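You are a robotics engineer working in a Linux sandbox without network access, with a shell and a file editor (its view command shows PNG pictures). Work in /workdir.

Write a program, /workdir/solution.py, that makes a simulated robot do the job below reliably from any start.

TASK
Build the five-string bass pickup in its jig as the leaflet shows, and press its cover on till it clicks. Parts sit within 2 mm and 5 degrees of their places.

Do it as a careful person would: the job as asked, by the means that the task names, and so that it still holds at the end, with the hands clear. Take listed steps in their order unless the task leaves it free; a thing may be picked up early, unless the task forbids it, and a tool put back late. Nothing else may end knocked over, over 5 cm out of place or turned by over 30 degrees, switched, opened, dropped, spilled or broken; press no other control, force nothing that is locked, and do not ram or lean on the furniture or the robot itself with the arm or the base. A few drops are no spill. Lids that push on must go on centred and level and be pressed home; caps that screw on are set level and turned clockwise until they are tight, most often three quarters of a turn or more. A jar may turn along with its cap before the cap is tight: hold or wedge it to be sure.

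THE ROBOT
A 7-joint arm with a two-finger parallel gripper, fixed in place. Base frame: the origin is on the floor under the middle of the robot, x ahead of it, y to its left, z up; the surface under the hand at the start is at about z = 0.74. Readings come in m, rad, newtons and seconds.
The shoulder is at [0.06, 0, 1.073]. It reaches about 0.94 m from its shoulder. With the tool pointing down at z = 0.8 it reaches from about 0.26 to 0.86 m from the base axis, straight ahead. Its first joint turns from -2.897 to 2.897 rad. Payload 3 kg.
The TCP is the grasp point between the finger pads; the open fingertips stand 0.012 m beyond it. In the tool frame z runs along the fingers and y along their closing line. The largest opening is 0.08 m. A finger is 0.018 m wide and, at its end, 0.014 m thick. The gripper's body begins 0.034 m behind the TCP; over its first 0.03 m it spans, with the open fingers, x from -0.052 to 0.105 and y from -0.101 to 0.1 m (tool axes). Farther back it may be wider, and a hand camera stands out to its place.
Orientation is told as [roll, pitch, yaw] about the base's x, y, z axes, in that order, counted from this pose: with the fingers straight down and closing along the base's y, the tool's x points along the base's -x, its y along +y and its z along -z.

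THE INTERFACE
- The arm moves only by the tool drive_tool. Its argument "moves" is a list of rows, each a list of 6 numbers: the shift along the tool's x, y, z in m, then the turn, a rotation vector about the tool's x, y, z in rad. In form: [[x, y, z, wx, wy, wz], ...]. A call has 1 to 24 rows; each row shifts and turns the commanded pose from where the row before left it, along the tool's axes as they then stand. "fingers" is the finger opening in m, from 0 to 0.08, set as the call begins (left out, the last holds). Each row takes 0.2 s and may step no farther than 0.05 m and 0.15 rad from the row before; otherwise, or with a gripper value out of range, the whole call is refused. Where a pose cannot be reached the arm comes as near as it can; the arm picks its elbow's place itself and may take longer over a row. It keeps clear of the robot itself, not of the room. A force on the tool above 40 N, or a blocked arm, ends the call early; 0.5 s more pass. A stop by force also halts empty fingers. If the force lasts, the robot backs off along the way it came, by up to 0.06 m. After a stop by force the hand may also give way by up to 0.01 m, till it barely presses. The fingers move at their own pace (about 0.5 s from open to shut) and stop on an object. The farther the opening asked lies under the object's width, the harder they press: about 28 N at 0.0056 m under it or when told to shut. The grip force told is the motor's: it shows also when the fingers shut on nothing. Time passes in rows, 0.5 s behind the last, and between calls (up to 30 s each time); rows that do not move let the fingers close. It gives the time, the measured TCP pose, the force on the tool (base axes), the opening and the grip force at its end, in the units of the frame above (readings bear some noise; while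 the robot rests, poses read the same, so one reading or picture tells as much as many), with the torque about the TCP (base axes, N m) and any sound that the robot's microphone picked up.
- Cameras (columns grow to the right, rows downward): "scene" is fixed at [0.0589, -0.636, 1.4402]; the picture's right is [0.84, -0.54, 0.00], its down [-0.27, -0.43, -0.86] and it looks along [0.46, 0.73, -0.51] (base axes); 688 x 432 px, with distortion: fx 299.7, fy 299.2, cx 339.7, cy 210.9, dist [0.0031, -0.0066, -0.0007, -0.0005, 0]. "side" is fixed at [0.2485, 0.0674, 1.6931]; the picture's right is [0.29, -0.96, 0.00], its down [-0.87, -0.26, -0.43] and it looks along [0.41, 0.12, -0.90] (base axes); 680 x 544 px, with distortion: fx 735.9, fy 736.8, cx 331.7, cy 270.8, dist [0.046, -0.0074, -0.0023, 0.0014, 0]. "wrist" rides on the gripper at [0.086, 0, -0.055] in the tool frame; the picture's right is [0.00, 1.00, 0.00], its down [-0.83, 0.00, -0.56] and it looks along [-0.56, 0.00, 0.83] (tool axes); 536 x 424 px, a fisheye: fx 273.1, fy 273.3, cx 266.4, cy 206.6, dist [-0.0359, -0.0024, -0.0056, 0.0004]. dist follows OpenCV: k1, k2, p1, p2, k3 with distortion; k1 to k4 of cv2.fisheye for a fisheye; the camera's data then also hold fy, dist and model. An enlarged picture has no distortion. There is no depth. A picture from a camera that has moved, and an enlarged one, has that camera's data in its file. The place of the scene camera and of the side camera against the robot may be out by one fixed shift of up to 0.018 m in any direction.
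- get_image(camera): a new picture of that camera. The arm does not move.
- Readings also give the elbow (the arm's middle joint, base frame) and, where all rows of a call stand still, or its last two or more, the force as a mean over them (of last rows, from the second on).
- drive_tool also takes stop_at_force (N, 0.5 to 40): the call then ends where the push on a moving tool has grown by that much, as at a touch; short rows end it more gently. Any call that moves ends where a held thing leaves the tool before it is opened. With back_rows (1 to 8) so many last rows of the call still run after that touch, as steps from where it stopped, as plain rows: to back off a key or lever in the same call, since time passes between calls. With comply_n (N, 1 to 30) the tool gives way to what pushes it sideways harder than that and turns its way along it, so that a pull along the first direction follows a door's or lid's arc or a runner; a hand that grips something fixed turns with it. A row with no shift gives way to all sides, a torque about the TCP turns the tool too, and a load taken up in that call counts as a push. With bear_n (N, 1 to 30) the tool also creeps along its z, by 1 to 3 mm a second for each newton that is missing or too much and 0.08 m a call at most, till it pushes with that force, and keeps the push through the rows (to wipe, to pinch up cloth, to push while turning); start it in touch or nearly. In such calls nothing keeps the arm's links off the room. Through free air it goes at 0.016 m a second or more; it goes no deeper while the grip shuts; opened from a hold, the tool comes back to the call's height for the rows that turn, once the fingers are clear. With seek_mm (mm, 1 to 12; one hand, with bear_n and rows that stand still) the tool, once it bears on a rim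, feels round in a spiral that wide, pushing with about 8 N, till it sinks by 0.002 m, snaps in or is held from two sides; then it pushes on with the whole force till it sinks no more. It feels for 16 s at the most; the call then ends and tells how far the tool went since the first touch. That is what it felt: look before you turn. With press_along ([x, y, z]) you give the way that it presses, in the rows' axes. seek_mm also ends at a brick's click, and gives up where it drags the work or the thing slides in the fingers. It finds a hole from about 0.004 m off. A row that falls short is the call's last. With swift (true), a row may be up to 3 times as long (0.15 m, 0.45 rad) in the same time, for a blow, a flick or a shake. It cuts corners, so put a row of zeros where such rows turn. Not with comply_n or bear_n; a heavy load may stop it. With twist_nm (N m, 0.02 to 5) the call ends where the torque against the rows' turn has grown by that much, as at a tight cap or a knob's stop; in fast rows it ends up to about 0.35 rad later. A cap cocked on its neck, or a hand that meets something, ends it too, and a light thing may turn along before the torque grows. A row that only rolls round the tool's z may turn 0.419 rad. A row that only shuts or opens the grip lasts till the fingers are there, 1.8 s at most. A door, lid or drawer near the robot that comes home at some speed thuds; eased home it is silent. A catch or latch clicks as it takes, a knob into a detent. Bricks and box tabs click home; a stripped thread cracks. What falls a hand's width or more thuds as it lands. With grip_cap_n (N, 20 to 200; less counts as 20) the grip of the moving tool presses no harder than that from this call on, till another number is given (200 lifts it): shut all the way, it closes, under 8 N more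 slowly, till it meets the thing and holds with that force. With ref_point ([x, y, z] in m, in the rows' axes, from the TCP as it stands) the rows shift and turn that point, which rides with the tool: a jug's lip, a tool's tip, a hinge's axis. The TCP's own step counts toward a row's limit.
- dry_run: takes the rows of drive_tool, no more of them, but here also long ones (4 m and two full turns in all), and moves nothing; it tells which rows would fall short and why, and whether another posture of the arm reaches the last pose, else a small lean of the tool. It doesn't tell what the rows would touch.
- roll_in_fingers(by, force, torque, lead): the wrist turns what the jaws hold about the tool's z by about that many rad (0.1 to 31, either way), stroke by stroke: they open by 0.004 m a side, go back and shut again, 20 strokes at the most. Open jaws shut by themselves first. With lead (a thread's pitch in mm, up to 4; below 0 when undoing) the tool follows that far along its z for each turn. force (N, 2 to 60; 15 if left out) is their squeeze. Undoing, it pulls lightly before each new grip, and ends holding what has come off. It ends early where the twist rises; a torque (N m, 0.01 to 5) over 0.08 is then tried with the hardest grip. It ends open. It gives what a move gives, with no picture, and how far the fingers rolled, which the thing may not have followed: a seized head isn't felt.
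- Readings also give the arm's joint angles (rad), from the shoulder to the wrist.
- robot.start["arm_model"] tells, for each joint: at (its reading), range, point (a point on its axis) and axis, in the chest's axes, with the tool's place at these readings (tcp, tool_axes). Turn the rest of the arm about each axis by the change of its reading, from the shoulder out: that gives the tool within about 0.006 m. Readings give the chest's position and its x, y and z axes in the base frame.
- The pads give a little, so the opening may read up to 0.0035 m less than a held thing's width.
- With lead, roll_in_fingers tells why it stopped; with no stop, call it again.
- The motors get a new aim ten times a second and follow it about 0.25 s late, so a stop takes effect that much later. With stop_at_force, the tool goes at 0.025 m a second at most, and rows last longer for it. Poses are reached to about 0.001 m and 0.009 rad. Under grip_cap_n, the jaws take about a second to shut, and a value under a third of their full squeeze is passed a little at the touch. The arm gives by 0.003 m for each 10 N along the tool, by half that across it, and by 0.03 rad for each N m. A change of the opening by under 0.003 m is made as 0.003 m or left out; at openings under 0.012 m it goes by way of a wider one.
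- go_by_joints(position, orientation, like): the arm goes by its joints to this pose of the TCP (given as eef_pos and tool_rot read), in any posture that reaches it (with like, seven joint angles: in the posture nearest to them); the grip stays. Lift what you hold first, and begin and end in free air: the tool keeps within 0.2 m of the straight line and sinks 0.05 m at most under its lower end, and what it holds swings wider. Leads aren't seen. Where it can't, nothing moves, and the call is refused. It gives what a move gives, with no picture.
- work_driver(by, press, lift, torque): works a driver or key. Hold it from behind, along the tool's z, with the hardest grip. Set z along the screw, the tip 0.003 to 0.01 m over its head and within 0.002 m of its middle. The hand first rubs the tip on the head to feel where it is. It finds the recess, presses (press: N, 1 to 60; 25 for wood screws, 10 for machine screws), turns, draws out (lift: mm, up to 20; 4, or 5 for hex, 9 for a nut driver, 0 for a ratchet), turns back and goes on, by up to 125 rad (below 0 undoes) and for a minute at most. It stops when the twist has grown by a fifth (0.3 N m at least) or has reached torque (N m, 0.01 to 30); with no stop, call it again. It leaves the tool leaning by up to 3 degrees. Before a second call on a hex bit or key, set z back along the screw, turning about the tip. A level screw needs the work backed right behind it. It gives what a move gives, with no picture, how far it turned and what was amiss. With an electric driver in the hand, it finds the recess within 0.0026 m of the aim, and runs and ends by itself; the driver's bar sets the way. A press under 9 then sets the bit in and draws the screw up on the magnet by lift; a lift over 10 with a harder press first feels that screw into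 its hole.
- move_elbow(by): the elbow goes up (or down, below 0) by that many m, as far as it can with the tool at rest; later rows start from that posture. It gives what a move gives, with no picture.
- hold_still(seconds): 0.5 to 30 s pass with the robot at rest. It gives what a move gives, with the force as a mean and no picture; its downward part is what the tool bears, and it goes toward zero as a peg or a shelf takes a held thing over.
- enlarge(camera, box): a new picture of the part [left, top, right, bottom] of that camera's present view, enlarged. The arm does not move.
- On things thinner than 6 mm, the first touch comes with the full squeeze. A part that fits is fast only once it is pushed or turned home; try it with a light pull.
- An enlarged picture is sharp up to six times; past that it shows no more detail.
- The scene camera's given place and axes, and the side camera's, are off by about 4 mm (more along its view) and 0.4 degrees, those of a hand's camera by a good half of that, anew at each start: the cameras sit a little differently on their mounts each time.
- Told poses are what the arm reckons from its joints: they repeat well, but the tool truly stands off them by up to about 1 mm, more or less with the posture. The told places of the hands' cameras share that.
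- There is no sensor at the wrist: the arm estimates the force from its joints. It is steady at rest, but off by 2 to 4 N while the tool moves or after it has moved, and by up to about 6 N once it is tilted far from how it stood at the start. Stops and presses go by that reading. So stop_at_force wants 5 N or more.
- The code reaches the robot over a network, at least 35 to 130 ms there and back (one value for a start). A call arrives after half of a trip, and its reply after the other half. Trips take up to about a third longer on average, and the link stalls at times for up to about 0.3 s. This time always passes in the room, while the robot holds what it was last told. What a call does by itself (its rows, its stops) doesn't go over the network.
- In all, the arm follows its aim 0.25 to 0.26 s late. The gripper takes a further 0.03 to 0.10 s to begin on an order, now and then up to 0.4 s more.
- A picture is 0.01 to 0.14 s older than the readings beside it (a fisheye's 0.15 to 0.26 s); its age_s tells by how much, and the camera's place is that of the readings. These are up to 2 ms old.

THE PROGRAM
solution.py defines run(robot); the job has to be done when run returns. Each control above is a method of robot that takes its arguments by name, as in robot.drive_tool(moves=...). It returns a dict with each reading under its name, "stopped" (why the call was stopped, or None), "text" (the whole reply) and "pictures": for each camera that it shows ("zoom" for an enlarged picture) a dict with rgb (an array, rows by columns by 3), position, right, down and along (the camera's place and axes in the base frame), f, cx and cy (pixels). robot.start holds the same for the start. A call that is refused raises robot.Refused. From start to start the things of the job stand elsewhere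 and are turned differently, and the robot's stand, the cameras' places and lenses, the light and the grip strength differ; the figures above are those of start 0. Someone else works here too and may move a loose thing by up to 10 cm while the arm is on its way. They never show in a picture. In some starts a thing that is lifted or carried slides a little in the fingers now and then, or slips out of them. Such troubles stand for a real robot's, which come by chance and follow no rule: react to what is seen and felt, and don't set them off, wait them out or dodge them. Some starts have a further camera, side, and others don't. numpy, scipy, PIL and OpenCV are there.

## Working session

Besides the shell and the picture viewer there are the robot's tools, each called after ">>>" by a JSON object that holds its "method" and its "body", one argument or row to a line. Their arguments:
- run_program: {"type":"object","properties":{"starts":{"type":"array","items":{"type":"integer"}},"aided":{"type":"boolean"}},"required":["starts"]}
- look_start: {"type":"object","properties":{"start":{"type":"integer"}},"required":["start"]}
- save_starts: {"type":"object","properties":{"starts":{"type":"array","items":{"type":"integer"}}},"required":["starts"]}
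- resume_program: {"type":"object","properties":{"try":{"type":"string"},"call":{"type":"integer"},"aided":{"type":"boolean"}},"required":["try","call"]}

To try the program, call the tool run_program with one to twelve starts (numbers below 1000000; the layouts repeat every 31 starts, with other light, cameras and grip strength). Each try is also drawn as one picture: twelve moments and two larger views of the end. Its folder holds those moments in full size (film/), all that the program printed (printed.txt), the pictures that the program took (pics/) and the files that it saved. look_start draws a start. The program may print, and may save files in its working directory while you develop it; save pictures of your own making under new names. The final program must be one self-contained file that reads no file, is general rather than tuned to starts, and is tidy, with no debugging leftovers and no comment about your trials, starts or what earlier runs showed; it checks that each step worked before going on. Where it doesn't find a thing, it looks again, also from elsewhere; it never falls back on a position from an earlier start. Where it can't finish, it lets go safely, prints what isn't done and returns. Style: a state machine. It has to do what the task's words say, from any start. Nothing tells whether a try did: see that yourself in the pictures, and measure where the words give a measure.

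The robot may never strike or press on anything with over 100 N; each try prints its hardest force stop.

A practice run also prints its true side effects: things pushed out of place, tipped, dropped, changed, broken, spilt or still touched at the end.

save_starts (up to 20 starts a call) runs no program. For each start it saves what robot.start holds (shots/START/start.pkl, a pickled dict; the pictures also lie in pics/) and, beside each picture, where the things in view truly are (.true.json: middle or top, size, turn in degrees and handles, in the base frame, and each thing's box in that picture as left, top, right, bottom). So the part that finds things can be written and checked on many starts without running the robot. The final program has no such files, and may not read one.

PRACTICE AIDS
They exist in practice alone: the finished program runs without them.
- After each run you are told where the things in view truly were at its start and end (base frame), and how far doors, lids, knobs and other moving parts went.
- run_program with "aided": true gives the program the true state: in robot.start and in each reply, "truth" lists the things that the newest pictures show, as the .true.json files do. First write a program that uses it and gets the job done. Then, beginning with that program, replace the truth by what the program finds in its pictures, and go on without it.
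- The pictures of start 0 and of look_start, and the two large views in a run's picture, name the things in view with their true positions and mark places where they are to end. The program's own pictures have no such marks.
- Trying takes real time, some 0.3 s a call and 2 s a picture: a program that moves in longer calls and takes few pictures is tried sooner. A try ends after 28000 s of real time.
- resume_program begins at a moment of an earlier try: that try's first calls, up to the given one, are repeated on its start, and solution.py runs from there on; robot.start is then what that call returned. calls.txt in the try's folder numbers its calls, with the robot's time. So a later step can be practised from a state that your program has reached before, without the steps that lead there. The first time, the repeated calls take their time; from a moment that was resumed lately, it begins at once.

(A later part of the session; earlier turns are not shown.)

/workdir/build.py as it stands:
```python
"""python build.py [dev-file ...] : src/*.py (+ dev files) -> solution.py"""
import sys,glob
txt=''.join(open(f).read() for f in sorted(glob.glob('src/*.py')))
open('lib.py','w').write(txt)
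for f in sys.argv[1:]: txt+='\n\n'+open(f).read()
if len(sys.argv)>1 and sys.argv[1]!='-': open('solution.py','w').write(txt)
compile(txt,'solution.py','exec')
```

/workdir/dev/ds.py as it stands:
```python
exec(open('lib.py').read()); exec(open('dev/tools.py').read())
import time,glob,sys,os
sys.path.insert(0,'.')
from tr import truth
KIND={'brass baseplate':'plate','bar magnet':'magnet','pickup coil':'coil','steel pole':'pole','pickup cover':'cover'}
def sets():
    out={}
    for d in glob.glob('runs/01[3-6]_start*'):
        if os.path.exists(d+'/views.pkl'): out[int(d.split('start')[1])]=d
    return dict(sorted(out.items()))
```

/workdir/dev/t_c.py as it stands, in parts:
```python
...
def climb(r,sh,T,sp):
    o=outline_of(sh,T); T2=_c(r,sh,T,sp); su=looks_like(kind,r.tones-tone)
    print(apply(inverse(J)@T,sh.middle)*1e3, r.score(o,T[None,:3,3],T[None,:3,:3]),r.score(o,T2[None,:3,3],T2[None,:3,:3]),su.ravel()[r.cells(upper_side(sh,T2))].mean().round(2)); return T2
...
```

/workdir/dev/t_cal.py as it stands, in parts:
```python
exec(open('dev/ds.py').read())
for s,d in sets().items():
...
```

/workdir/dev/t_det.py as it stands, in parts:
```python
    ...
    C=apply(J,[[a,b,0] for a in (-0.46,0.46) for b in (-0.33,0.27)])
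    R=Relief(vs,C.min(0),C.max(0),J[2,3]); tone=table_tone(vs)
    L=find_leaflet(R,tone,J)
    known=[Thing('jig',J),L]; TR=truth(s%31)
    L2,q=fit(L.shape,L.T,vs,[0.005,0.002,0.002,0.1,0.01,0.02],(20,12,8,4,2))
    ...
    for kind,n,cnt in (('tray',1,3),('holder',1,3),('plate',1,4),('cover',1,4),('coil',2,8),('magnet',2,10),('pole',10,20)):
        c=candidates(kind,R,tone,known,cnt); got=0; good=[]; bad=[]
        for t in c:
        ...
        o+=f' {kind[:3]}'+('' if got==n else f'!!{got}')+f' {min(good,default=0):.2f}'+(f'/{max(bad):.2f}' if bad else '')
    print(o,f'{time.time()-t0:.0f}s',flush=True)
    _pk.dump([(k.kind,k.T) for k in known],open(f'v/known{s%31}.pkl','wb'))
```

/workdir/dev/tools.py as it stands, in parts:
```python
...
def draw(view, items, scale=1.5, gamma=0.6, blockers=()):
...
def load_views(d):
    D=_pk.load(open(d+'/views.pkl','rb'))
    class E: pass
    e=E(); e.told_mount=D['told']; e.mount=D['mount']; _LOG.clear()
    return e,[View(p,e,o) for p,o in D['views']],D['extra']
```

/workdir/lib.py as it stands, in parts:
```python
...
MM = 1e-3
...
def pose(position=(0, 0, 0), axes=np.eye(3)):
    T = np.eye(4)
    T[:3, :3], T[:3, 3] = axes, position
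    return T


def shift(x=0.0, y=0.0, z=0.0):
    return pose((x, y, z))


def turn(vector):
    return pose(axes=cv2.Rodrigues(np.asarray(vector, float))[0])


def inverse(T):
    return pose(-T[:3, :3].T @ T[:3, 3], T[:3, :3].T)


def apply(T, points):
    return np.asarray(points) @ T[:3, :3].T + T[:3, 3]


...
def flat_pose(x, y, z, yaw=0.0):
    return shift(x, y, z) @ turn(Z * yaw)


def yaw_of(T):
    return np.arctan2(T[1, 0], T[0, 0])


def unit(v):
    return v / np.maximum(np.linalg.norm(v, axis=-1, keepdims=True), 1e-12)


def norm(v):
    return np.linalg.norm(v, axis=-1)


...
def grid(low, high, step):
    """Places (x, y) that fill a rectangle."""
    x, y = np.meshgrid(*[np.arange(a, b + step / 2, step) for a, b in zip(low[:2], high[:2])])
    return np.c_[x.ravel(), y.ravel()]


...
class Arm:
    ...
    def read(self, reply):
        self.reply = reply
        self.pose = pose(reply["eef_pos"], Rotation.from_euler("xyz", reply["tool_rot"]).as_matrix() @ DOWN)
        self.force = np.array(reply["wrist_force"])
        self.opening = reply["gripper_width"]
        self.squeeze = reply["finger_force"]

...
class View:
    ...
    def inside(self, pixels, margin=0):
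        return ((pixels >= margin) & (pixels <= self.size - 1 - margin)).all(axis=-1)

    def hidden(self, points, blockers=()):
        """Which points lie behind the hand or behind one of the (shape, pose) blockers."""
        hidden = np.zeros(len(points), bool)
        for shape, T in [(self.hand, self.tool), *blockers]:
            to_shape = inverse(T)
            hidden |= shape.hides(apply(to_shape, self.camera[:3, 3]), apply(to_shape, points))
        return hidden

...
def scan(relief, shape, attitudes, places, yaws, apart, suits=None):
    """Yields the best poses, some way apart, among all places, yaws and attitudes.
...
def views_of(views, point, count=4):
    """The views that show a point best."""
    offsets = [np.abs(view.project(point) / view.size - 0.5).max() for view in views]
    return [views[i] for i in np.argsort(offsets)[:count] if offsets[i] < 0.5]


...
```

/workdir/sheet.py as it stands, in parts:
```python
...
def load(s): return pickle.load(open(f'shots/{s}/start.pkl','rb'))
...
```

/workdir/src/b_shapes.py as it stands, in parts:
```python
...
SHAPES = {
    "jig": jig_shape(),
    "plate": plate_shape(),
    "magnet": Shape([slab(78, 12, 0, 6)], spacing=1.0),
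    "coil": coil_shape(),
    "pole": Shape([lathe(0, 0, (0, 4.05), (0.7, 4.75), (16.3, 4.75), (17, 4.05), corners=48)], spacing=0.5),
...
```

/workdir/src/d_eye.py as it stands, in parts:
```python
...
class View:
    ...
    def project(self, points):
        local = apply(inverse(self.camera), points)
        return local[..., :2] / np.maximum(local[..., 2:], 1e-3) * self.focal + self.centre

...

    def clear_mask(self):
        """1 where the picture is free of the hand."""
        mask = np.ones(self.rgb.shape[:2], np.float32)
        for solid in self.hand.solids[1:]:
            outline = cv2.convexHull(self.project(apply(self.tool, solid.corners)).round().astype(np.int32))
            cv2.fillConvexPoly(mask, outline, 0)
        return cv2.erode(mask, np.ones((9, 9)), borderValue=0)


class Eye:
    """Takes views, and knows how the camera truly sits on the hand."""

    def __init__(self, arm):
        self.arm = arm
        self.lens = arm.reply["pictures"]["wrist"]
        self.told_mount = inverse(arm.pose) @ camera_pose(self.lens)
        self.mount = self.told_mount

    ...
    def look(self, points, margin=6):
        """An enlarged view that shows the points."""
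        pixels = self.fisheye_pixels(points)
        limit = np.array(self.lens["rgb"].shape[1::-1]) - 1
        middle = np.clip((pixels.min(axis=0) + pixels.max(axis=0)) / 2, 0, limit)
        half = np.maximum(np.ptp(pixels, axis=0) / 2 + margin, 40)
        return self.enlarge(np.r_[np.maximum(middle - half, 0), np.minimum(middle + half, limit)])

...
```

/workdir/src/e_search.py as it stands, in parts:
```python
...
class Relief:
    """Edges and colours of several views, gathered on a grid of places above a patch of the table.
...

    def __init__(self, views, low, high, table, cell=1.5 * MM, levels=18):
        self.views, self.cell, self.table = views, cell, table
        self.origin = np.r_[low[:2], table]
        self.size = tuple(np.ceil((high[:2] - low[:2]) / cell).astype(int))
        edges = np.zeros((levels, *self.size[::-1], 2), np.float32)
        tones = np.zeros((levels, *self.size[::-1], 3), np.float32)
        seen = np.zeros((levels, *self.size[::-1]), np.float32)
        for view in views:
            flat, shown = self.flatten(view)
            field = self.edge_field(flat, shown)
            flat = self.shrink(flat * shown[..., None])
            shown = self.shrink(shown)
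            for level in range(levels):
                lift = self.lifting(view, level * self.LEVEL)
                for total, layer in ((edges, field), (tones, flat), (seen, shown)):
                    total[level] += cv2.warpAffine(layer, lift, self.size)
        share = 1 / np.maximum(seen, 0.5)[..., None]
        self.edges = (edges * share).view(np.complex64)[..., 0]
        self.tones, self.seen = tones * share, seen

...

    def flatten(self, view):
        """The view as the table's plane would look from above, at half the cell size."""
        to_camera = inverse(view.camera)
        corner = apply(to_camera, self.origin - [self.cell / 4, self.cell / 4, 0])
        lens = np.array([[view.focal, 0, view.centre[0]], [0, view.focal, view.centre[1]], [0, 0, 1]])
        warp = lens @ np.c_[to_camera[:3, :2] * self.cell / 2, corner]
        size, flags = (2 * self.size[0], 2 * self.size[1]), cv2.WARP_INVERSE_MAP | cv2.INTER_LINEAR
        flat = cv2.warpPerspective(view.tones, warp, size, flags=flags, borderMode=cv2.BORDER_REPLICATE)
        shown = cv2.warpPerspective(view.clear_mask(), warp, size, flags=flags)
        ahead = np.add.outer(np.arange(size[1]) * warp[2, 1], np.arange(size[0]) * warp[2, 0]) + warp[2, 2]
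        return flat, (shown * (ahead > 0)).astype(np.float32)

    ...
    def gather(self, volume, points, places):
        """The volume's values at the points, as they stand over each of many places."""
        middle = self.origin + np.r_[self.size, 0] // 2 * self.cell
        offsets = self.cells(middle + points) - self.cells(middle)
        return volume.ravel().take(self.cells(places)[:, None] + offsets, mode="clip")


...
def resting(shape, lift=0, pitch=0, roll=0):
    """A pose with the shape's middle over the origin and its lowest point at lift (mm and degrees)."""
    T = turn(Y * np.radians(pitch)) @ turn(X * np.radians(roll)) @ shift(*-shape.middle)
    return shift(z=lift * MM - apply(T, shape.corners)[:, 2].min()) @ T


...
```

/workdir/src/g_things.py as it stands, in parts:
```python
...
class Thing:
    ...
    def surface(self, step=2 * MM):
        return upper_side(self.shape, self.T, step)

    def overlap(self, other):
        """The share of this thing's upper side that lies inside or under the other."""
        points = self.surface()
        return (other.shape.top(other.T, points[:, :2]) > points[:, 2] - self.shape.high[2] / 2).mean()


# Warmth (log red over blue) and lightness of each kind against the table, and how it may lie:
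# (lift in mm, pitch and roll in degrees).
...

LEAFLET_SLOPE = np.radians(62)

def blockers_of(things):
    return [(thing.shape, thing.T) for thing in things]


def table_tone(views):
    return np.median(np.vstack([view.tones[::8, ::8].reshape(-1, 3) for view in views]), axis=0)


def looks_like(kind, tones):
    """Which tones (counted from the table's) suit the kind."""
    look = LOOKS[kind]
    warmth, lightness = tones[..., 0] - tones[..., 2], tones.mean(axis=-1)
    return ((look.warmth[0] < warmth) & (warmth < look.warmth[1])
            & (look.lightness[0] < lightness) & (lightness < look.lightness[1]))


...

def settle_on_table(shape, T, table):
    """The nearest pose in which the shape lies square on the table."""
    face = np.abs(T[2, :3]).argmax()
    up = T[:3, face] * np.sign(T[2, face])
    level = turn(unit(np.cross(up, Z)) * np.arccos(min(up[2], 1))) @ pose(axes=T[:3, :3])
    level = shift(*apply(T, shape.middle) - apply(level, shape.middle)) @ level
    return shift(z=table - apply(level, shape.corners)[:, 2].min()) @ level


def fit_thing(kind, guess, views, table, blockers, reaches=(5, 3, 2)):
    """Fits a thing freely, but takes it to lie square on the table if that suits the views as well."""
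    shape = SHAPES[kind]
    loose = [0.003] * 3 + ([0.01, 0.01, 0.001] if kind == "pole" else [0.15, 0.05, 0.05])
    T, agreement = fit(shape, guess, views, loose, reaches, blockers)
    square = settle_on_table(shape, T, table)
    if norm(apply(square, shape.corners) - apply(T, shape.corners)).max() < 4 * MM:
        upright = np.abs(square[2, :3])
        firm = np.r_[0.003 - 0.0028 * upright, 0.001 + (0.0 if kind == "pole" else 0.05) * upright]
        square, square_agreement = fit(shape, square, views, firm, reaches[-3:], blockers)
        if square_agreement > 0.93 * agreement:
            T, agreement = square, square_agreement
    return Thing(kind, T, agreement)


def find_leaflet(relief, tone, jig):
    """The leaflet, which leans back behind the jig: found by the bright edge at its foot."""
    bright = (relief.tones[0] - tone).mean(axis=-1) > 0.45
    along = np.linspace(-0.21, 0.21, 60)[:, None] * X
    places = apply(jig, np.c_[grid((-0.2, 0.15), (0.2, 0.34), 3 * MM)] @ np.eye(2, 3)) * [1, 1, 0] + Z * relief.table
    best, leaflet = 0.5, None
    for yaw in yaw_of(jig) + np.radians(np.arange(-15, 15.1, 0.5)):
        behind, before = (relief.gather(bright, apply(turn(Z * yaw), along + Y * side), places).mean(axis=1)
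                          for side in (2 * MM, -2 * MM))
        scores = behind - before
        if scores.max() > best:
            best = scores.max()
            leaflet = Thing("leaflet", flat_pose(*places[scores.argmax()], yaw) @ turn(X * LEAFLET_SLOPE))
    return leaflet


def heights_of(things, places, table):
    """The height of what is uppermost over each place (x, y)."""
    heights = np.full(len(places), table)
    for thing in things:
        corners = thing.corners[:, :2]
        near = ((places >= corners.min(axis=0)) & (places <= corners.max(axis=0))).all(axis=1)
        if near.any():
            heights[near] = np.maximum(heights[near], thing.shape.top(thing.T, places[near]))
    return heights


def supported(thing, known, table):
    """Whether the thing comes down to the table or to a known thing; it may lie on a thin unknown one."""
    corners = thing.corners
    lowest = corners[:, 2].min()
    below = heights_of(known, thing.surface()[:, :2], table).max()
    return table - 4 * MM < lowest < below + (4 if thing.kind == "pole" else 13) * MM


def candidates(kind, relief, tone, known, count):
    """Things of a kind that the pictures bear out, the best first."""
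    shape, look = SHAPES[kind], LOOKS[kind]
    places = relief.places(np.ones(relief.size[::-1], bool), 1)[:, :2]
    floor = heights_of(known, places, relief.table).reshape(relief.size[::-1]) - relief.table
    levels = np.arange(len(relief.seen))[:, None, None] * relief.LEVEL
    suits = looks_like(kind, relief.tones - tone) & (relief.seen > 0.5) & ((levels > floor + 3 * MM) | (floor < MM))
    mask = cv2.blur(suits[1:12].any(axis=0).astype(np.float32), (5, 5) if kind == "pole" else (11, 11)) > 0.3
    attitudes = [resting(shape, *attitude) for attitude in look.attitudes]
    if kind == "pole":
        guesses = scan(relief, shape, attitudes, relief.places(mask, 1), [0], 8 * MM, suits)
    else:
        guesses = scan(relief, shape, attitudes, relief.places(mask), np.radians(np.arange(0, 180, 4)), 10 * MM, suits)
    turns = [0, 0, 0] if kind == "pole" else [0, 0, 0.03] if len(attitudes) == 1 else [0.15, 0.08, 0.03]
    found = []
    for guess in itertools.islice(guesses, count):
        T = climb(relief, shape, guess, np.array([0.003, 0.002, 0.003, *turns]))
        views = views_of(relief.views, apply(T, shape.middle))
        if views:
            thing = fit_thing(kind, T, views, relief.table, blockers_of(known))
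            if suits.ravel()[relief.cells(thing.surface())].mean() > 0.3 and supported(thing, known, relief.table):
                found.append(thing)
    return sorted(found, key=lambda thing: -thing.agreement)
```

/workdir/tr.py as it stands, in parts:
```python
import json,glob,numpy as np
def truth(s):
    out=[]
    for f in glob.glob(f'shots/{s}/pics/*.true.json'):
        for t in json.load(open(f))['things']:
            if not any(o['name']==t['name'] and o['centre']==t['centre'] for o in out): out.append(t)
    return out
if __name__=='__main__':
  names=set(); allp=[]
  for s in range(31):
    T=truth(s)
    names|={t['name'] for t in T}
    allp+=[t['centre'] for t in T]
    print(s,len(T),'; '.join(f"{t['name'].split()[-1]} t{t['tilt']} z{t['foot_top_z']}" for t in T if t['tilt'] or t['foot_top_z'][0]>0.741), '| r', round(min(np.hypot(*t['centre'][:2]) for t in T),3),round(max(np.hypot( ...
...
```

View /workdir/v/a.png

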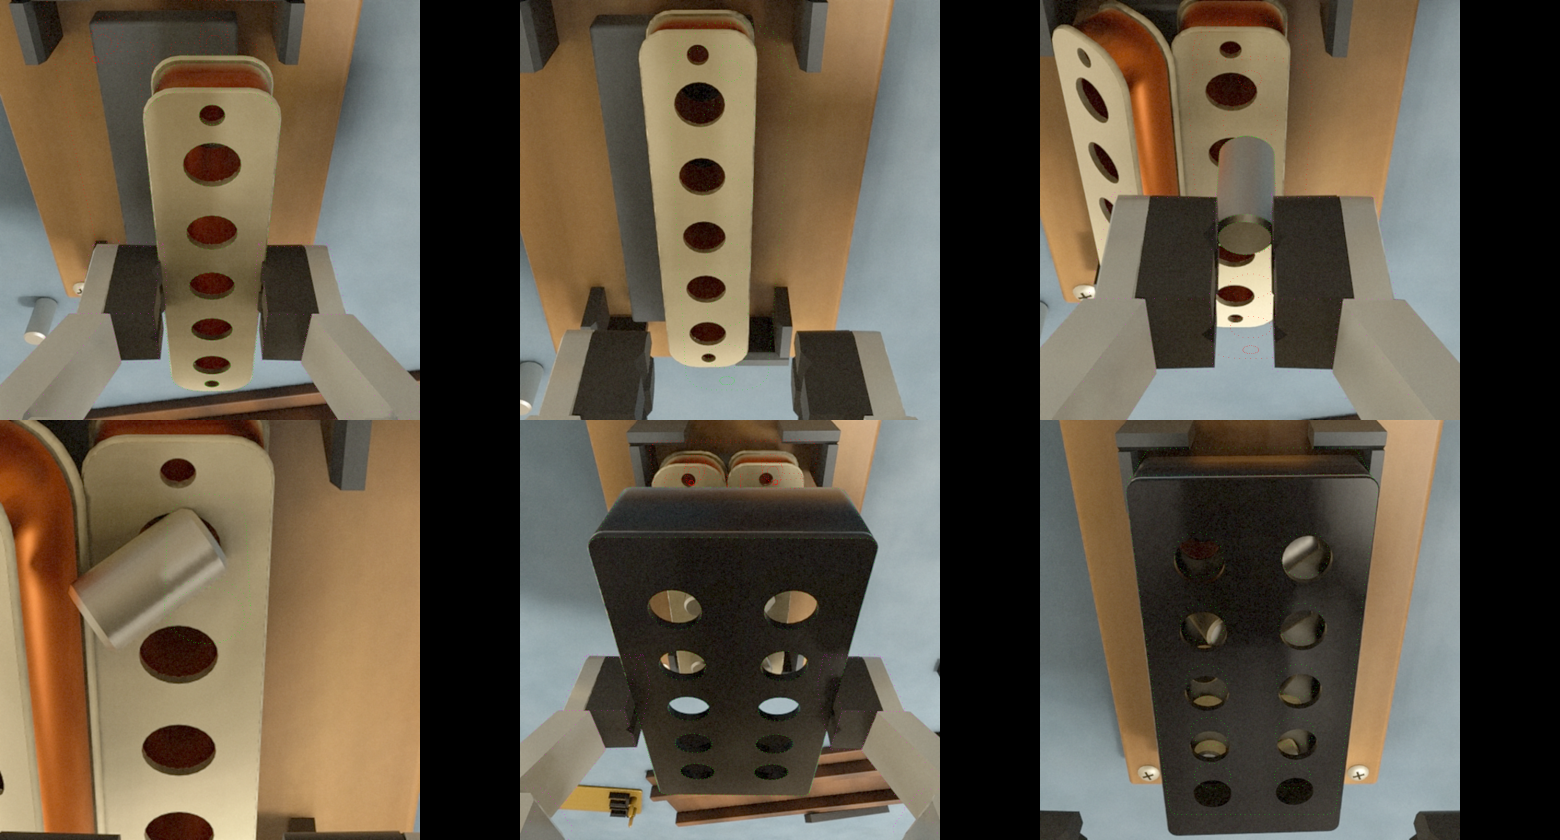

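```bash
cd /workdir && python - <<'E'
s=open('src/d_eye.py').read()
old=s[s.index('    def clear_mask'):s.index('class Eye')]
new='''    def clear_mask(self, blockers=()):
        """1 where the picture is free of the fingers and of the blockers."""
        mask = np.ones(self.rgb.shape[:2], np.float32)
        bodies = [apply(self.tool, solid.corners) for solid in self.hand.solids[1:]]
        for points in bodies + [apply(T, shape.points) for shape, T in blockers]:
            points = points[apply(inverse(self.camera), points)[:, 2] > 0.02]
            if len(points):
                cv2.fillConvexPoly(mask, cv2.convexHull(self.project(points).round().astype(np.int32)), 0)
        return cv2.erode(mask, np.ones((9, 9)), borderValue=0)


'''
s=s.replace(old,new)
open('src/d_eye.py','w').write(s)
s=open('src/e_search.py').read()
s=s.replace("cell=1.5 * MM, levels=18):","cell=1.5 * MM, levels=18, blockers=()):")
s=s.replace("flat, shown = self.flatten(view)","flat, shown = self.flatten(view, blockers)")
s=s.replace("def flatten(self, view):","def flatten(self, view, blockers):").replace("view.clear_mask()","view.clear_mask(blockers)")
open('src/e_search.py','w').write(s)
s=open('src/g_things.py').read()
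old=s[s.index('def find_leaflet'):s.index('def heights_of')]
new='''def find_leaflet(views, jig):
    """The leaflet, which leans back behind the jig: found by the bright edge at its foot."""
    strip = apply(jig, [(x, y, 0) for x in (-0.45, 0.45) for y in (0.1, 0.4)])
    relief = Relief(views, strip.min(axis=0), strip.max(axis=0), jig[2, 3], levels=1)
    lightness = np.clip((relief.tones - table_tone(views)).mean(axis=-1), 0, 0.6)
    places = apply(jig, grid((-0.18, 0.15), (0.18, 0.34), 2 * MM) @ np.eye(2, 3))
    foot = np.linspace(-0.21, 0.21, 85)[:, None] * X
    best, leaflet = 0.25, None
    for yaw in yaw_of(jig) + np.radians(np.arange(-12, 12.1, 0.5)):
        bands = [apply(turn(Z * yaw), foot + Y * side * MM) for side in (-5, -2, 2, 5)]
        scores = [-0.5, -0.5, 0.5, 0.5] @ np.array([relief.gather(lightness, b, places).mean(axis=1) for b in bands])
        if scores.max() > best:
            best = scores.max()
            leaflet = Thing("leaflet", flat_pose(*places[scores.argmax()], yaw) @ turn(X * LEAFLET_SLOPE))
    return leaflet


'''
s=s.replace(old,new)
s=s.replace("def candidates(kind, relief, tone, known, count):","def candidates(kind, relief, tone, known, count, region):")
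s=s.replace('''    attitudes = [resting(shape, *attitude) for attitude in look.attitudes]
''','''    mask &= region(places).reshape(mask.shape)
    attitudes = [resting(shape, *attitude) for attitude in look.attitudes]
''')
open('src/g_things.py','w').write(s)
s=open('dev/t_det.py').read()
s=s.replace('''    R=Relief(vs,C.min(0),C.max(0),J[2,3]); tone=table_tone(vs)
    L=find_leaflet(R,tone,J)
''','''    L=find_leaflet(vs,J); tone=table_tone(vs)
    R=Relief(vs,C.min(0),C.max(0),J[2,3],blockers=blockers_of([L]))
    region=lambda p:(np.abs((p-J[:2,3])@J[:2,:2]-[0,-0.03])<[0.40,0.27]).all(axis=1)
''').replace("known,cnt)","known,cnt,region)").replace("dist>3:","dist>5:")
open('dev/t_det.py','w').write(s)
E
cat > det.sh <<'E'
python build.py; export OMP_NUM_THREADS=1 OPENBLAS_NUM_THREADS=1; (python dev/t_det.py $(seq 0 15) > v/o1.txt 2>&1 &  python dev/t_det.py $(seq 16 30) > v/o2.txt 2>&1; wait); cat v/o1.txt v/o2.txt
E
bash det.sh
```

```text
0: L [-36. 222.] -6.4 0.6 tra 0.77 hol 0.96 pla 0.81 cov 0.83 coi 0.81 mag 0.84/0.46 pol 0.57/0.40 8s
1: L [ 56. 232.] 1.1 0.9 tra 0.71 hol 0.88 pla 0.82 cov 0.78 !!coil 0.29 d145 coi 0.78 mag 0.86/0.80 pol 0.54 12s
2: L [ -6. 238.] -2.3 0.9 tra 0.72 hol 0.83 pla 0.81 cov 0.87/0.22 coi 0.76 mag 0.89/0.49 pol 0.57 11s
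3: L [ -4. 236.] 1.4 0.9 tra 0.77 hol 0.94 pla 0.80 cov 0.83 coi 0.85 mag 0.83/0.52 pol 0.58/0.51 12s
4: L [ 58. 242.] -0.4 0.9 tra 0.75 hol 0.93 pla 0.81 cov 0.84/0.16 coi 0.77 mag 0.81/0.56 pol 0.58 12s
5: L [  4. 236.] -1.0 0.9 tra 0.79 hol 0.94 pla 0.83/0.30 cov 0.80 coi 0.83 mag 0.80/0.67 pol 0.54/0.36 12s
6: L [-72. 222.] 8.1 0.6 tra 0.44 hol 0.85 pla 0.55 cov 0.73/0.35 !!coil 0.60 d5 coi 0.59 mag 0.76/0.50 !!pole 0.34 d85 pol 0.52/0.28 8s
7: L [ 24. 244.] 1.5 0.9 tra 0.73 hol 0.94 pla 0.84 cov 0.81 coi 0.72 mag 0.85/0.41 pol 0.53 8s
8: L [ -4. 236.] 0.1 0.9 tra 0.71 hol 0.95 pla 0.78 cov 0.73 coi 0.68 !!magnet 0.55 d235 mag 0.88/0.50 pol 0.55/0.41 12s
9: L [ 78. 232.] 1.6 0.9 tra 0.76 hol 0.91 pla 0.80 cov 0.81 coi 0.75 mag 0.85/0.53 pol 0.54 11s
10: L [ 10. 234.] 1.2 0.9 tra 0.60 hol 0.94 pla 0.80 cov 0.80/0.32 coi 0.75 mag 0.82/0.44 pol 0.56 8s
11: L [ 80. 236.] 0.0 0.8 tra 0.76 hol 0.88 pla 0.77 cov 0.74/0.15 coi 0.68 !!magnet 0.82 d256 mag 0.81/0.79 pol 0.53 11s
12: L [ 34. 230.] 0.9 0.7 tra 0.65 hol 0.92 pla 0.80 cov 0.78/0.26 coi 0.80 mag 0.88/0.62 pol 0.55/0.21 11s
13: L [ -6. 236.] 14.0 0.8 tra 0.78 hol 0.94 pla 0.76 cov 0.80 coi 0.77/0.25 !!magnet 0.73 d195 mag 0.87/0.67 !!pole 0.38 d94 pol 0.55/0.29 10s
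14: L [ -6. 232.] 0.8 0.6 tra 0.74 hol 0.89 pla 0.66/0.24 cov 0.79 coi 0.69 mag 0.56/0.38 pol 0.44/0.39 7s
15: L [ 16. 216.] -0.4 0.9 tra 0.74 hol 0.87 pla 0.73 cov 0.70/0.20 coi 0.67 mag 0.77/0.69 pol 0.55 10s
16: L [-26. 212.] 8.4 0.8 tra 0.66 hol 0.93 pla 0.81 cov 0.75 coi 0.71/0.28 mag 0.79/0.46 pol 0.55/0.26 8s
17: L [ 54. 224.] -4.5 0.8 tra 0.65 hol 0.91 pla 0.77 cov 0.67 coi 0.64 mag 0.80/0.76 pol 0.51 8s
18: L [  4. 238.] -2.2 0.9 tra 0.63 hol 0.89 pla 0.76 cov 0.83 coi 0.70 mag 0.80 pol 0.56 8s
19: L [  4. 236.] 0.7 0.8 tra 0.63 hol 0.83 pla 0.64 cov 0.67/0.20 coi!!1 0.66 mag 0.72/0.54 pol 0.49/0.40 8s
20: L [  0. 238.] 1.7 0.8 tra 0.77 hol 0.86 pla 0.74 cov 0.79/0.19 coi 0.76/0.29 mag 0.78/0.66 !!pole 0.49 d68 pol 0.55/0.44 12s
21: L [-12. 236.] 10.6 0.7 tra 0.75 hol 0.87 pla 0.75 cov 0.77/0.23 coi!!1 0.80 mag 0.76/0.73 pol 0.52 8s
22: L [ 36. 236.] -13.8 0.7 tra 0.64 hol 0.87 pla 0.72 cov 0.66 coi 0.65 mag 0.80/0.51 pol 0.55/0.34 11s
23: L [-30. 234.] 2.9 0.7 tra 0.68 hol 0.88 pla 0.69 cov 0.77 coi 0.73 mag 0.81/0.52 pol 0.54 12s
24: L [-90. 242.] 1.0 0.7 tra 0.66 hol 0.91 pla 0.79 cov 0.72 coi 0.59 mag 0.80/0.49 pol 0.54/0.37 8s
25: L [ 94. 214.] 1.1 0.7 tra 0.63 hol 0.95 pla 0.74 cov 0.78 coi 0.83/0.42 mag 0.81 pol 0.54 7s
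26: L [ 56. 236.] 3.9 0.9 tra 0.82 hol 0.93 pla 0.84 cov 0.80 coi 0.85 mag 0.87/0.72 pol 0.55/0.49 12s
27: L [ 14. 240.] -0.1 0.9 tra 0.74 hol 0.87 pla 0.84 cov 0.83 coi 0.77 mag 0.83/0.72 pol 0.56 7s
28: L [ 10. 238.] -3.0 0.8 tra 0.83 hol 0.94 pla 0.84 cov 0.79/0.24 coi 0.81/0.23 mag 0.82/0.79 pol 0.60/0.42 12s
29: L [ 50. 224.] 1.7 0.7 tra 0.78 hol 0.90 pla 0.84 cov 0.89 coi 0.78/0.55 mag 0.86 pol 0.59/0.42 7s
30: L [  0. 242.] -2.5 0.8 tra 0.71 hol 0.88 pla 0.73 cov 0.83 coi 0.80 mag 0.81/0.76 pol 0.54 7s
```

```bash
cd /workdir && cat > dev/t_miss.py <<'E'
exec(open('dev/ds.py').read())
ims=[]
def crop(v,p,items,txt):
    im=draw(v,items,2.0); u=(v.project(np.array(p))*2).astype(int); im=cv2.copyMakeBorder(im,150,150,150,150,0)[u[1]:u[1]+300,u[0]:u[0]+300].copy()
    cv2.putText(im,txt,(3,16),0,0.5,(0,255,255),1); ims.append(im)
for s in map(int,sys.argv[1:]):
    e,vs,x=load_views(sets()[62+s]); J=x['jig']; vs=vs[x['n1']:]
    K=[Thing(*k) for k in _pk.load(open(f'v/known{s}.pkl','rb'))]; TR=truth(s)
    for q in TR:
        if min(norm(k.middle-q['centre']) for k in K if k.kind==KIND[q['name']])>6e-3:
            w=views_of(vs,np.array(q['centre'])); crop(w[0],q['centre'],[],f"{s} miss {KIND[q['name']]} {len(w)}v t{q['tilt']}")
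    for k in K:
        if k.kind in KIND.values() and min(norm(k.middle-q['centre']) for q in TR)>6e-3:
            crop(views_of(vs,k.middle)[0],k.middle,[(k.shape,k.T)],f"{s} false {k.kind}")
ims+=[0*ims[0]]*(-len(ims)%5)
cv2.imwrite('v/a.png',np.vstack([np.hstack(ims[i:i+5]) for i in range(0,len(ims),5)]))
E
python dev/t_miss.py 1 6 8 11 13 19 20 21
```

```text
(no output)
```

View /workdir/v/a.png

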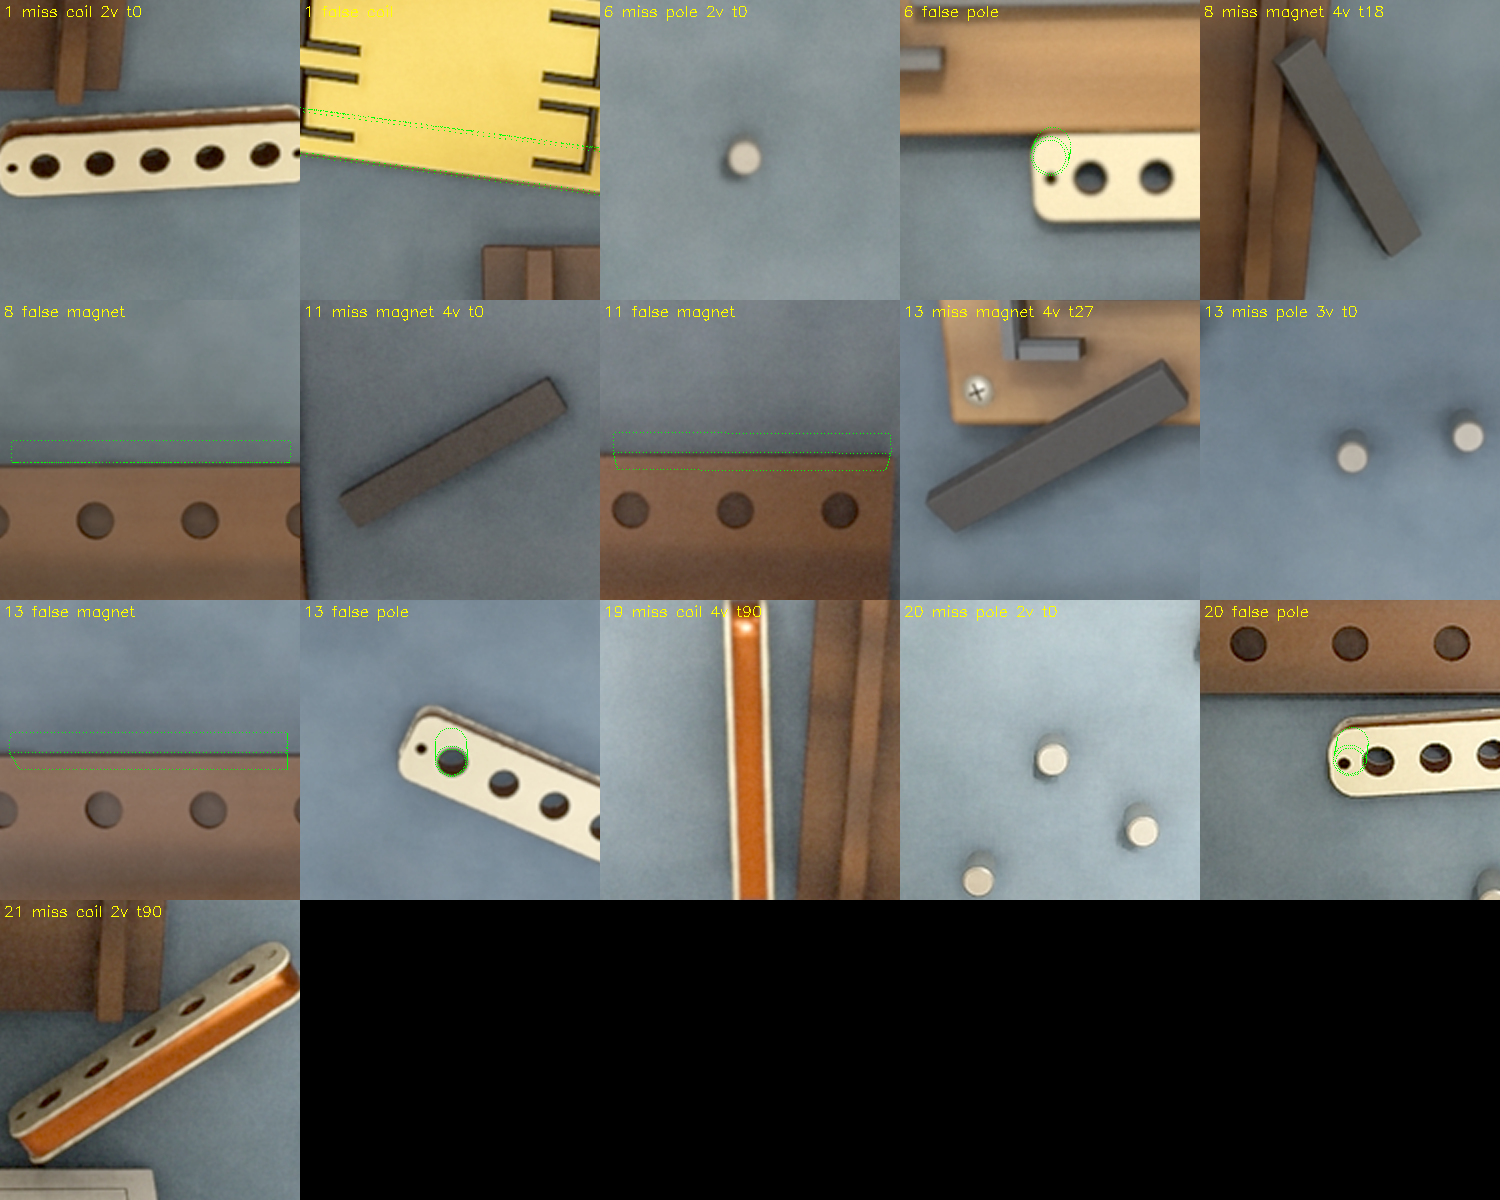

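```bash
cd /workdir && cat > dev/t_col2.py <<'E'
exec(open('dev/ds.py').read())
out={}
for s,d in sets().items():
    e,vs,x=load_views(d); J=x['jig']; vs=vs[x['n1']:]; tone=table_tone(vs)
    def vt(v):
        t=v.tones[::6,::6].reshape(-1,3); w=t[:,0]-t[:,2]; return np.median(t[w<np.percentile(w,20)+0.1],axis=0)
    VT={id(v):vt(v) for v in vs}
    if s<66: print(np.array([(VT[id(v)]-tone).mean() for v in vs]))
    for q in truth(s%31):
        k=KIND[q['name']]; c=np.array(q['centre']); top=q['foot_top_z'][1]
        if k=='pole': P=np.array([[c[0],c[1],top]])
        elif q['tilt']>3 and q['tilt']<80: P=c[None]+[0,0,{'magnet':.003,'coil':.006,'plate':-.006,'cover':.01}[k]]; 
        else: P=np.array([[c[0],c[1],top if k!='plate' else c[2]-.006]])
        if k=='coil' and q['tilt']<80:
            a=np.radians(q['yaw']) if 'yaw' in q else 0
            if q['tilt']>3: continue
            P=P+np.array([-np.sin(a),np.cos(a),0])*0.008
        for v in views_of(vs,P[0]):
            u=v.project(P)[0].round().astype(int); t=v.tones[u[1],u[0]]
            a=t-tone; b=t-VT[id(v)]
            out.setdefault(k+('S' if q['tilt']>80 else ''),[]).append([a[0]-a[2],a.mean(),b[0]-b[2],b.mean()])
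for k,v in out.items():
    print(k,len(v)); print(np.percentile(v,[1,5,50,95,99],axis=0).T)
print(truth(0)[0])
E
python dev/t_col2.py
```

```text
[ 0.15  0.13  0.21  0.12 -0.05 -0.14 -0.03  0.09  0.13  0.08 -0.11  0.   -0.04 -0.04 -0.02]
[ 0.04  0.07  0.03  0.13  0.14  0.05  0.11  0.07  0.04  0.08 -0.04 -0.01 -0.14 -0.12 -0.15]
[ 0.14  0.24  0.07  0.05  0.06 -0.03  0.08  0.03  0.18 -0.   -0.1  -0.09 -0.13 -0.04 -0.02]
[ 0.32  0.11  0.02 -0.06  0.12 -0.01 -0.02  0.06  0.06  0.2  -0.    0.03 -0.1   0.   -0.01]Traceback (most recent call last):
  File "/workdir/dev/t_col2.py", line 19, in <module>
    u=v.project(P)[0].round().astype(int); t=v.tones[u[1],u[0]]
                                             ~~~~~~~^^^^^^^^^^^
IndexError: index 536 is out of bounds for axis 0 with size 536
```

```bash
cd /workdir && sed -i 's/u=v.project(P)\[0\].round().astype(int);/u=np.minimum(v.project(P)[0].round().astype(int),v.size-1);/; /if s<66/d' dev/t_col2.py && python dev/t_col2.py
```

```text
plate 119
[[ 0.36  0.97  1.55  1.71  1.74]
 [-1.14 -0.44  0.03  0.52  0.76]
 [ 0.41  1.05  1.61  1.77  1.8 ]
 [-1.19 -0.48 -0.05  0.5   0.61]]
magnet 220
[[ 0.2   0.23  0.26  0.32  0.34]
 [-0.81 -0.71 -0.4  -0.15 -0.07]
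 [ 0.29  0.3   0.32  0.37  0.39]
 [-0.96 -0.8  -0.45 -0.18 -0.08]]
coil 157
[[ 0.21  0.37  0.52  0.61  0.65]
 [-1.2   0.31  0.61  0.86  0.95]
 [ 0.29  0.44  0.57  0.66  0.7 ]
 [-1.22  0.22  0.61  0.88  0.92]]
pole 1095
[[ 0.13  0.22  0.4   0.47  0.51]
 [-0.97  0.2   0.47  0.89  0.96]
 [ 0.18  0.29  0.45  0.54  0.56]
 [-1.04  0.17  0.45  0.88  0.94]]
cover 103
[[ 0.24  0.25  0.38  0.44  0.45]
 [-1.27 -1.23 -1.05 -0.61 -0.08]
 [ 0.29  0.31  0.43  0.5   0.52]
 [-1.25 -1.23 -1.01 -0.59 -0.06]]
coilS 9
[[ 1.22  1.28  2.06  2.14  2.15]
 [-0.71 -0.71 -0.6   0.31  0.33]
 [ 1.3   1.35  2.15  2.21  2.22]
 [-0.95 -0.89 -0.66  0.34  0.43]]
magnetS 6
[[ 0.22  0.22  0.23  0.26  0.26]
 [-0.83 -0.77 -0.38 -0.25 -0.23]
 [ 0.3   0.3   0.31  0.34  0.35]
 [-0.78 -0.77 -0.45 -0.14 -0.12]]
{'name': 'brass baseplate', 'centre': [0.736, 0.428, 0.748], 'size': [0.105, 0.051, 0.016], 'yaw': -11.0, 'tilt': 0, 'foot_top_z': [0.74, 0.756], 'box': [257, 313, 288, 342]}
```

```bash
cd /workdir && python - <<'E'
s=open('src/g_things.py').read()
old=s[s.index('# Warmth (log'):s.index('LEAFLET_SLOPE =')]
new='''# The ways in which each kind shows from above: its warmth (log red over blue) and lightness against
# the table, the share of its upper side that has this colour, and its attitudes (lift in mm, pitch
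# and roll in degrees).
Look = namedtuple("Look", "warmth lightness share attitudes")
FLAT = [(0, 0, 0), (7, 0, 0), (14, 0, 0)]
LOOKS = {
    "tray": [Look((0.5, 1.3), (-1.3, 0.0), 0.4, FLAT[:1])],
    "holder": [Look((0.5, 1.3), (-1.3, 0.0), 0.4, FLAT[:1])],
    "plate": [Look((0.9, 2.5), (-1.0, 1.2), 0.4, FLAT + [(0, 10, 0), (0, -10, 0), (0, 0, 16), (0, 0, -16)])],
    "cover": [Look((0.15, 0.6), (-2.0, 0.0), 0.5, FLAT + [(0, 10, 0), (0, -10, 0)])],
    "coil": [Look((0.25, 0.9), (0.1, 1.5), 0.4, FLAT + [(0, 13, 0), (0, -13, 0), (3, 0, 20), (3, 0, -20)]),
             Look((1.1, 2.6), (-1.1, 0.6), 0.4, [(0, 0, 90), (7, 0, 90), (0, 10, 90), (0, -10, 90)])],
    "magnet": [Look((0.17, 0.42), (-1.0, 0.1), 0.6,
                    FLAT + [(0, 0, 90), (22, 0, 0)] + [(0, pitch, 0) for pitch in (-25, -13, 13, 25)])],
    "pole": [Look((0.1, 0.7), (0.0, 1.5), 0.6, FLAT),
             Look((0.1, 0.7), (-0.5, 1.5), 0.6, [(lift, 90, 0) for lift in (0, 7, 14)])],
}
LEAST_AGREEMENT = {"tray": 0.35, "holder": 0.4, "plate": 0.4, "cover": 0.45, "coil": 0.48, "magnet": 0.5, "pole": 0.4}
'''
s=s.replace(old,new)
s=s.replace('''def looks_like(kind, tones):
    """Which tones (counted from the table's) suit the kind."""
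    look = LOOKS[kind]
''','''def looks_like(look, tones):
    """Which tones (counted from the table's) suit the look."""
''')
s=s[:s.index('def candidates(')]
s+='''def colour_share(thing, look, views, tone, blockers):
    """The share of the thing's upper side, as far as it shows, that has the look's colour."""
    points = thing.surface(1 * MM if thing.kind == "pole" else 3 * MM)
    tones = []
    for view in views:
        pixels = view.project(points)
        columns, rows = pixels[view.inside(pixels) & ~view.hidden(points, blockers)].astype(int).T
        tones.append(view.tones[rows, columns] - tone)
    return looks_like(look, np.vstack(tones)).sum() / max(sum(map(len, tones)), len(points) / 2)


def guesses_of(kind, look, relief, tone, known, region):
    """Poses at which a thing with this look may lie, the likeliest first."""
    shape = SHAPES[kind]
    places = relief.places(np.ones(relief.size[::-1], bool), 1)[:, :2]
    floor = heights_of(known, places, relief.table).reshape(relief.size[::-1]) - relief.table
    levels = np.arange(len(relief.seen))[:, None, None] * relief.LEVEL
    suits = looks_like(look, relief.tones - tone) & (relief.seen > 0.5) & ((levels > floor + 3 * MM) | (floor < MM))
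    mask = cv2.blur(suits[1:12].any(axis=0).astype(np.float32), (5, 5) if kind == "pole" else (9, 9)) > 0.3
    places = relief.places(mask & region(places).reshape(mask.shape), 1 if kind == "pole" else 2)
    attitudes = [resting(shape, *attitude) for attitude in look.attitudes]
    if kind != "pole":
        yaws, turns = range(0, 180, 4), [0.15, 0.08, 0.03] if len(attitudes) > 1 else [0, 0, 0.03]
    else:
        yaws, turns = ([0], [0, 0, 0]) if look.attitudes is FLAT else (range(0, 180, 15), [0.15, 0.05, 0])
    for guess in scan(relief, shape, attitudes, places, np.radians(yaws), 8 * MM, suits):
        yield climb(relief, shape, guess, np.array([0.003, 0.002, 0.003, *turns]))


def find_things(kind, wanted, relief, tone, known, region):
    """Up to so many things of a kind, besides the known ones."""
    found = []
    for look in LOOKS[kind]:
        blockers = blockers_of(known + found)
        guesses = guesses_of(kind, look, relief, tone, known + found, region)
        for guess in itertools.islice(guesses, 12 + 3 * wanted if len(found) < wanted else 0):
            views = views_of(relief.views, apply(guess, SHAPES[kind].middle))
            if not views:
                continue
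            thing = fit_thing(kind, guess, views, relief.table, blockers)
            if (thing.agreement > LEAST_AGREEMENT[kind] and supported(thing, known, relief.table)
                    and colour_share(thing, look, views, tone, blockers) > look.share
                    and all(thing.overlap(other) < 0.5 for other in known)):
                found = best_apart(found + [thing])
            if sum(thing.agreement > LEAST_AGREEMENT[kind] + 0.12 for thing in found) >= wanted:
                break
    return found[:wanted]


def best_apart(things):
    """The things by falling agreement, without those that share the place of a better one."""
    kept = []
    for thing in sorted(things, key=lambda thing: -thing.agreement):
        if all(min(thing.overlap(other), other.overlap(thing)) < 0.35 for other in kept):
            kept.append(thing)
    return kept
'''
s=s.replace('''    loose = [0.003] * 3 + ([0.01, 0.01, 0.001] if kind == "pole" else [0.15, 0.05, 0.05])
''','''    tilt = 0.15 if abs(guess[2, 2]) < 0.9 else 0.01
    loose = [0.003] * 3 + ([tilt, tilt, 0.001] if kind == "pole" else [0.15, 0.05, 0.05])
''')
s=s.replace('''        upright = np.abs(square[2, :3])
        firm = np.r_[0.003 - 0.0028 * upright, 0.001 + (0.0 if kind == "pole" else 0.05) * upright]
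''','''        upright = np.abs(square[2, :3])
        firm = np.r_[0.003 - 0.0028 * upright, 0.001 + np.array(loose[3:]) * upright]
''')
s=s.replace('''    """The nearest pose in which the shape lies square on the table."""
''','''    """The nearest pose in which the shape lies square on the table."""
    if shape is SHAPES["pole"]:
        T = pole_frame(T)
''')
s=s.replace('''def settle_on_table(''','''def pole_frame(T):
    """The same pole, with its z axis upward and, if it leans or lies, its y axis level."""
    axis = T[:3, 2] * (1 if T[2, 2] >= 0 else -1)
    level = unit(np.cross(axis, X if axis[2] > 0.99 else Z))
    axes = pose(axes=np.c_[np.cross(level, axis), level, axis])
    return shift(*apply(T, SHAPES["pole"].middle)) @ axes @ shift(*-SHAPES["pole"].middle)


def settle_on_table(''')
open('src/g_things.py','w').write(s)
s=open('dev/t_det.py').read()
old=s[s.index("    L2,q="):s.index("    print(o,")]
new='''    o=f'{s%31}:'
    for kind,n in (('tray',1),('holder',1),('plate',1),('cover',1),('coil',2),('magnet',2),('pole',10)):
        c=find_things(kind,n+EXTRA,R,tone,known,region); good=[]
        for t in c:
            tr=[q for q in TR if KIND[q['name']]==kind]
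            dist=min([norm(t.middle-q['centre']) for q in tr],default=0)*1e3
            if dist>6: o+=f' !!{kind} {t.agreement:.2f} d{dist:.0f}'
            else: good.append(t.agreement)
        known+=c[:n]
        o+=f' {kind[:3]}'+('' if len(good)==n else f'!!{len(good)}')+f' {min(good,default=0):.2f}'
'''
s=s.replace(old,new).replace("for s,d in sets","EXTRA=int(os.environ.get('EXTRA',0))\nfor s,d in sets")
open('dev/t_det.py','w').write(s)
E
EXTRA=1 bash det.sh
```

```text
0: tra 0.77 hol 0.96 pla 0.81 cov 0.83 coi 0.81 mag 0.84 !!pole 0.49 d76 pol 0.57 15s
1: tra 0.71 hol 0.88 pla 0.82 cov 0.78 !!coil 0.58 d16 coi 0.74 mag!!3 0.80 !!pole 0.41 d71 pol 0.54 18s
2: tra 0.72 hol 0.83 pla 0.81 cov 0.87 coi 0.76 mag 0.89 pol 0.57 20s
3: tra 0.77 hol 0.94 pla 0.80 cov 0.83 coi 0.85 mag 0.83 !!pole 0.51 d88 pol 0.58 19s
4: tra 0.75 hol 0.93 pla 0.81 cov 0.84 coi 0.77 !!magnet 0.81 d9 mag 0.81 pol 0.58 22s
5: tra 0.79 hol 0.94 pla 0.83 cov 0.80 coi 0.83 mag 0.80 pol 0.54 22s
6: tra 0.47 hol 0.85 pla 0.56 cov 0.73 !!coil 0.53 d10 coi 0.60 mag 0.76 !!pole 0.50 d62 pol!!9 0.52 15s
7: tra 0.73 hol 0.94 pla 0.84 cov 0.81 coi 0.72 mag 0.85 !!pole 0.43 d227 pol 0.53 15s
8: tra 0.71 hol 0.95 pla 0.78 cov 0.73 coi 0.63 mag 0.73 pol 0.55 21s
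9: tra 0.77 hol 0.91 pla 0.81 cov 0.81 !!coil 0.50 d11 coi 0.76 mag 0.85 pol 0.54 22s
10: tra 0.61 hol!!2 0.42 pla 0.82 cov 0.80 coi 0.75 mag 0.82 pol 0.56 16s
11: tra 0.76 hol 0.88 pla 0.77 cov 0.74 coi 0.68 mag 0.79 !!pole 0.41 d63 pol 0.53 21s
12: tra 0.65 hol 0.92 pla 0.80 cov 0.78 coi 0.80 !!magnet 0.62 d8 mag 0.81 !!pole 0.46 d160 pol 0.55 21s
13: tra 0.78 hol 0.94 pla 0.76 cov 0.80 coi 0.77 mag 0.67 !!pole 0.49 d127 pol!!9 0.55 20s
14: tra 0.74 hol 0.89 pla 0.66 cov 0.79 coi 0.69 mag 0.56 pol 0.44 16s
15: tra 0.74 hol 0.87 pla 0.73 cov 0.70 coi 0.67 mag 0.77 !!pole 0.45 d81 pol 0.55 16s
16: tra 0.66 hol 0.93 pla 0.81 cov 0.75 coi 0.77 !!magnet 0.66 d111 mag 0.79 pol 0.55 16s
17: tra 0.69 hol 0.91 pla 0.77 cov 0.67 coi 0.67 mag 0.80 pol 0.51 15s
18: tra 0.63 hol 0.89 pla 0.76 cov 0.83 coi 0.70 mag 0.80 pol 0.56 15s
19: tra 0.63 hol 0.83 pla 0.64 cov 0.67 coi 0.62 mag 0.72 pol 0.49 17s
20: tra 0.77 hol 0.86 pla 0.74 cov 0.79 !!coil 0.52 d20 coi 0.79 mag 0.77 !!pole 0.49 d68 !!pole 0.41 d207 pol!!8 0.55 19s
21: tra 0.75 hol 0.87 pla 0.75 cov 0.77 coi 0.76 mag 0.76 pol 0.52 17s
22: tra 0.64 hol 0.87 pla 0.72 cov 0.66 coi 0.66 mag 0.80 !!pole 0.42 d122 pol 0.55 22s
23: tra 0.68 hol 0.88 pla 0.69 cov 0.77 coi 0.73 mag 0.81 pol 0.54 21s
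24: tra 0.66 hol 0.91 pla 0.79 cov 0.72 coi 0.59 mag 0.80 pol 0.54 17s
25: tra 0.63 hol 0.95 pla 0.74 cov 0.78 coi 0.83 mag!!3 0.78 !!pole 0.47 d154 pol 0.54 14s
26: tra 0.82 hol 0.93 pla 0.84 cov 0.80 coi 0.86 mag 0.87 pol 0.55 21s
27: tra 0.74 hol 0.87 pla 0.84 cov 0.83 coi 0.82 mag 0.83 pol 0.56 14s
28: tra 0.83 hol 0.94 pla 0.84 cov 0.79 coi 0.81 mag 0.82 !!pole 0.42 d96 pol 0.60 19s
29: tra 0.78 hol 0.90 pla 0.84 cov 0.89 !!coil 0.52 d15 coi 0.88 mag 0.86 !!pole 0.41 d218 pol 0.59 14s
30: tra 0.71 hol 0.88 pla 0.79 cov 0.83 coi 0.81 mag 0.81 pol 0.54 16s
```

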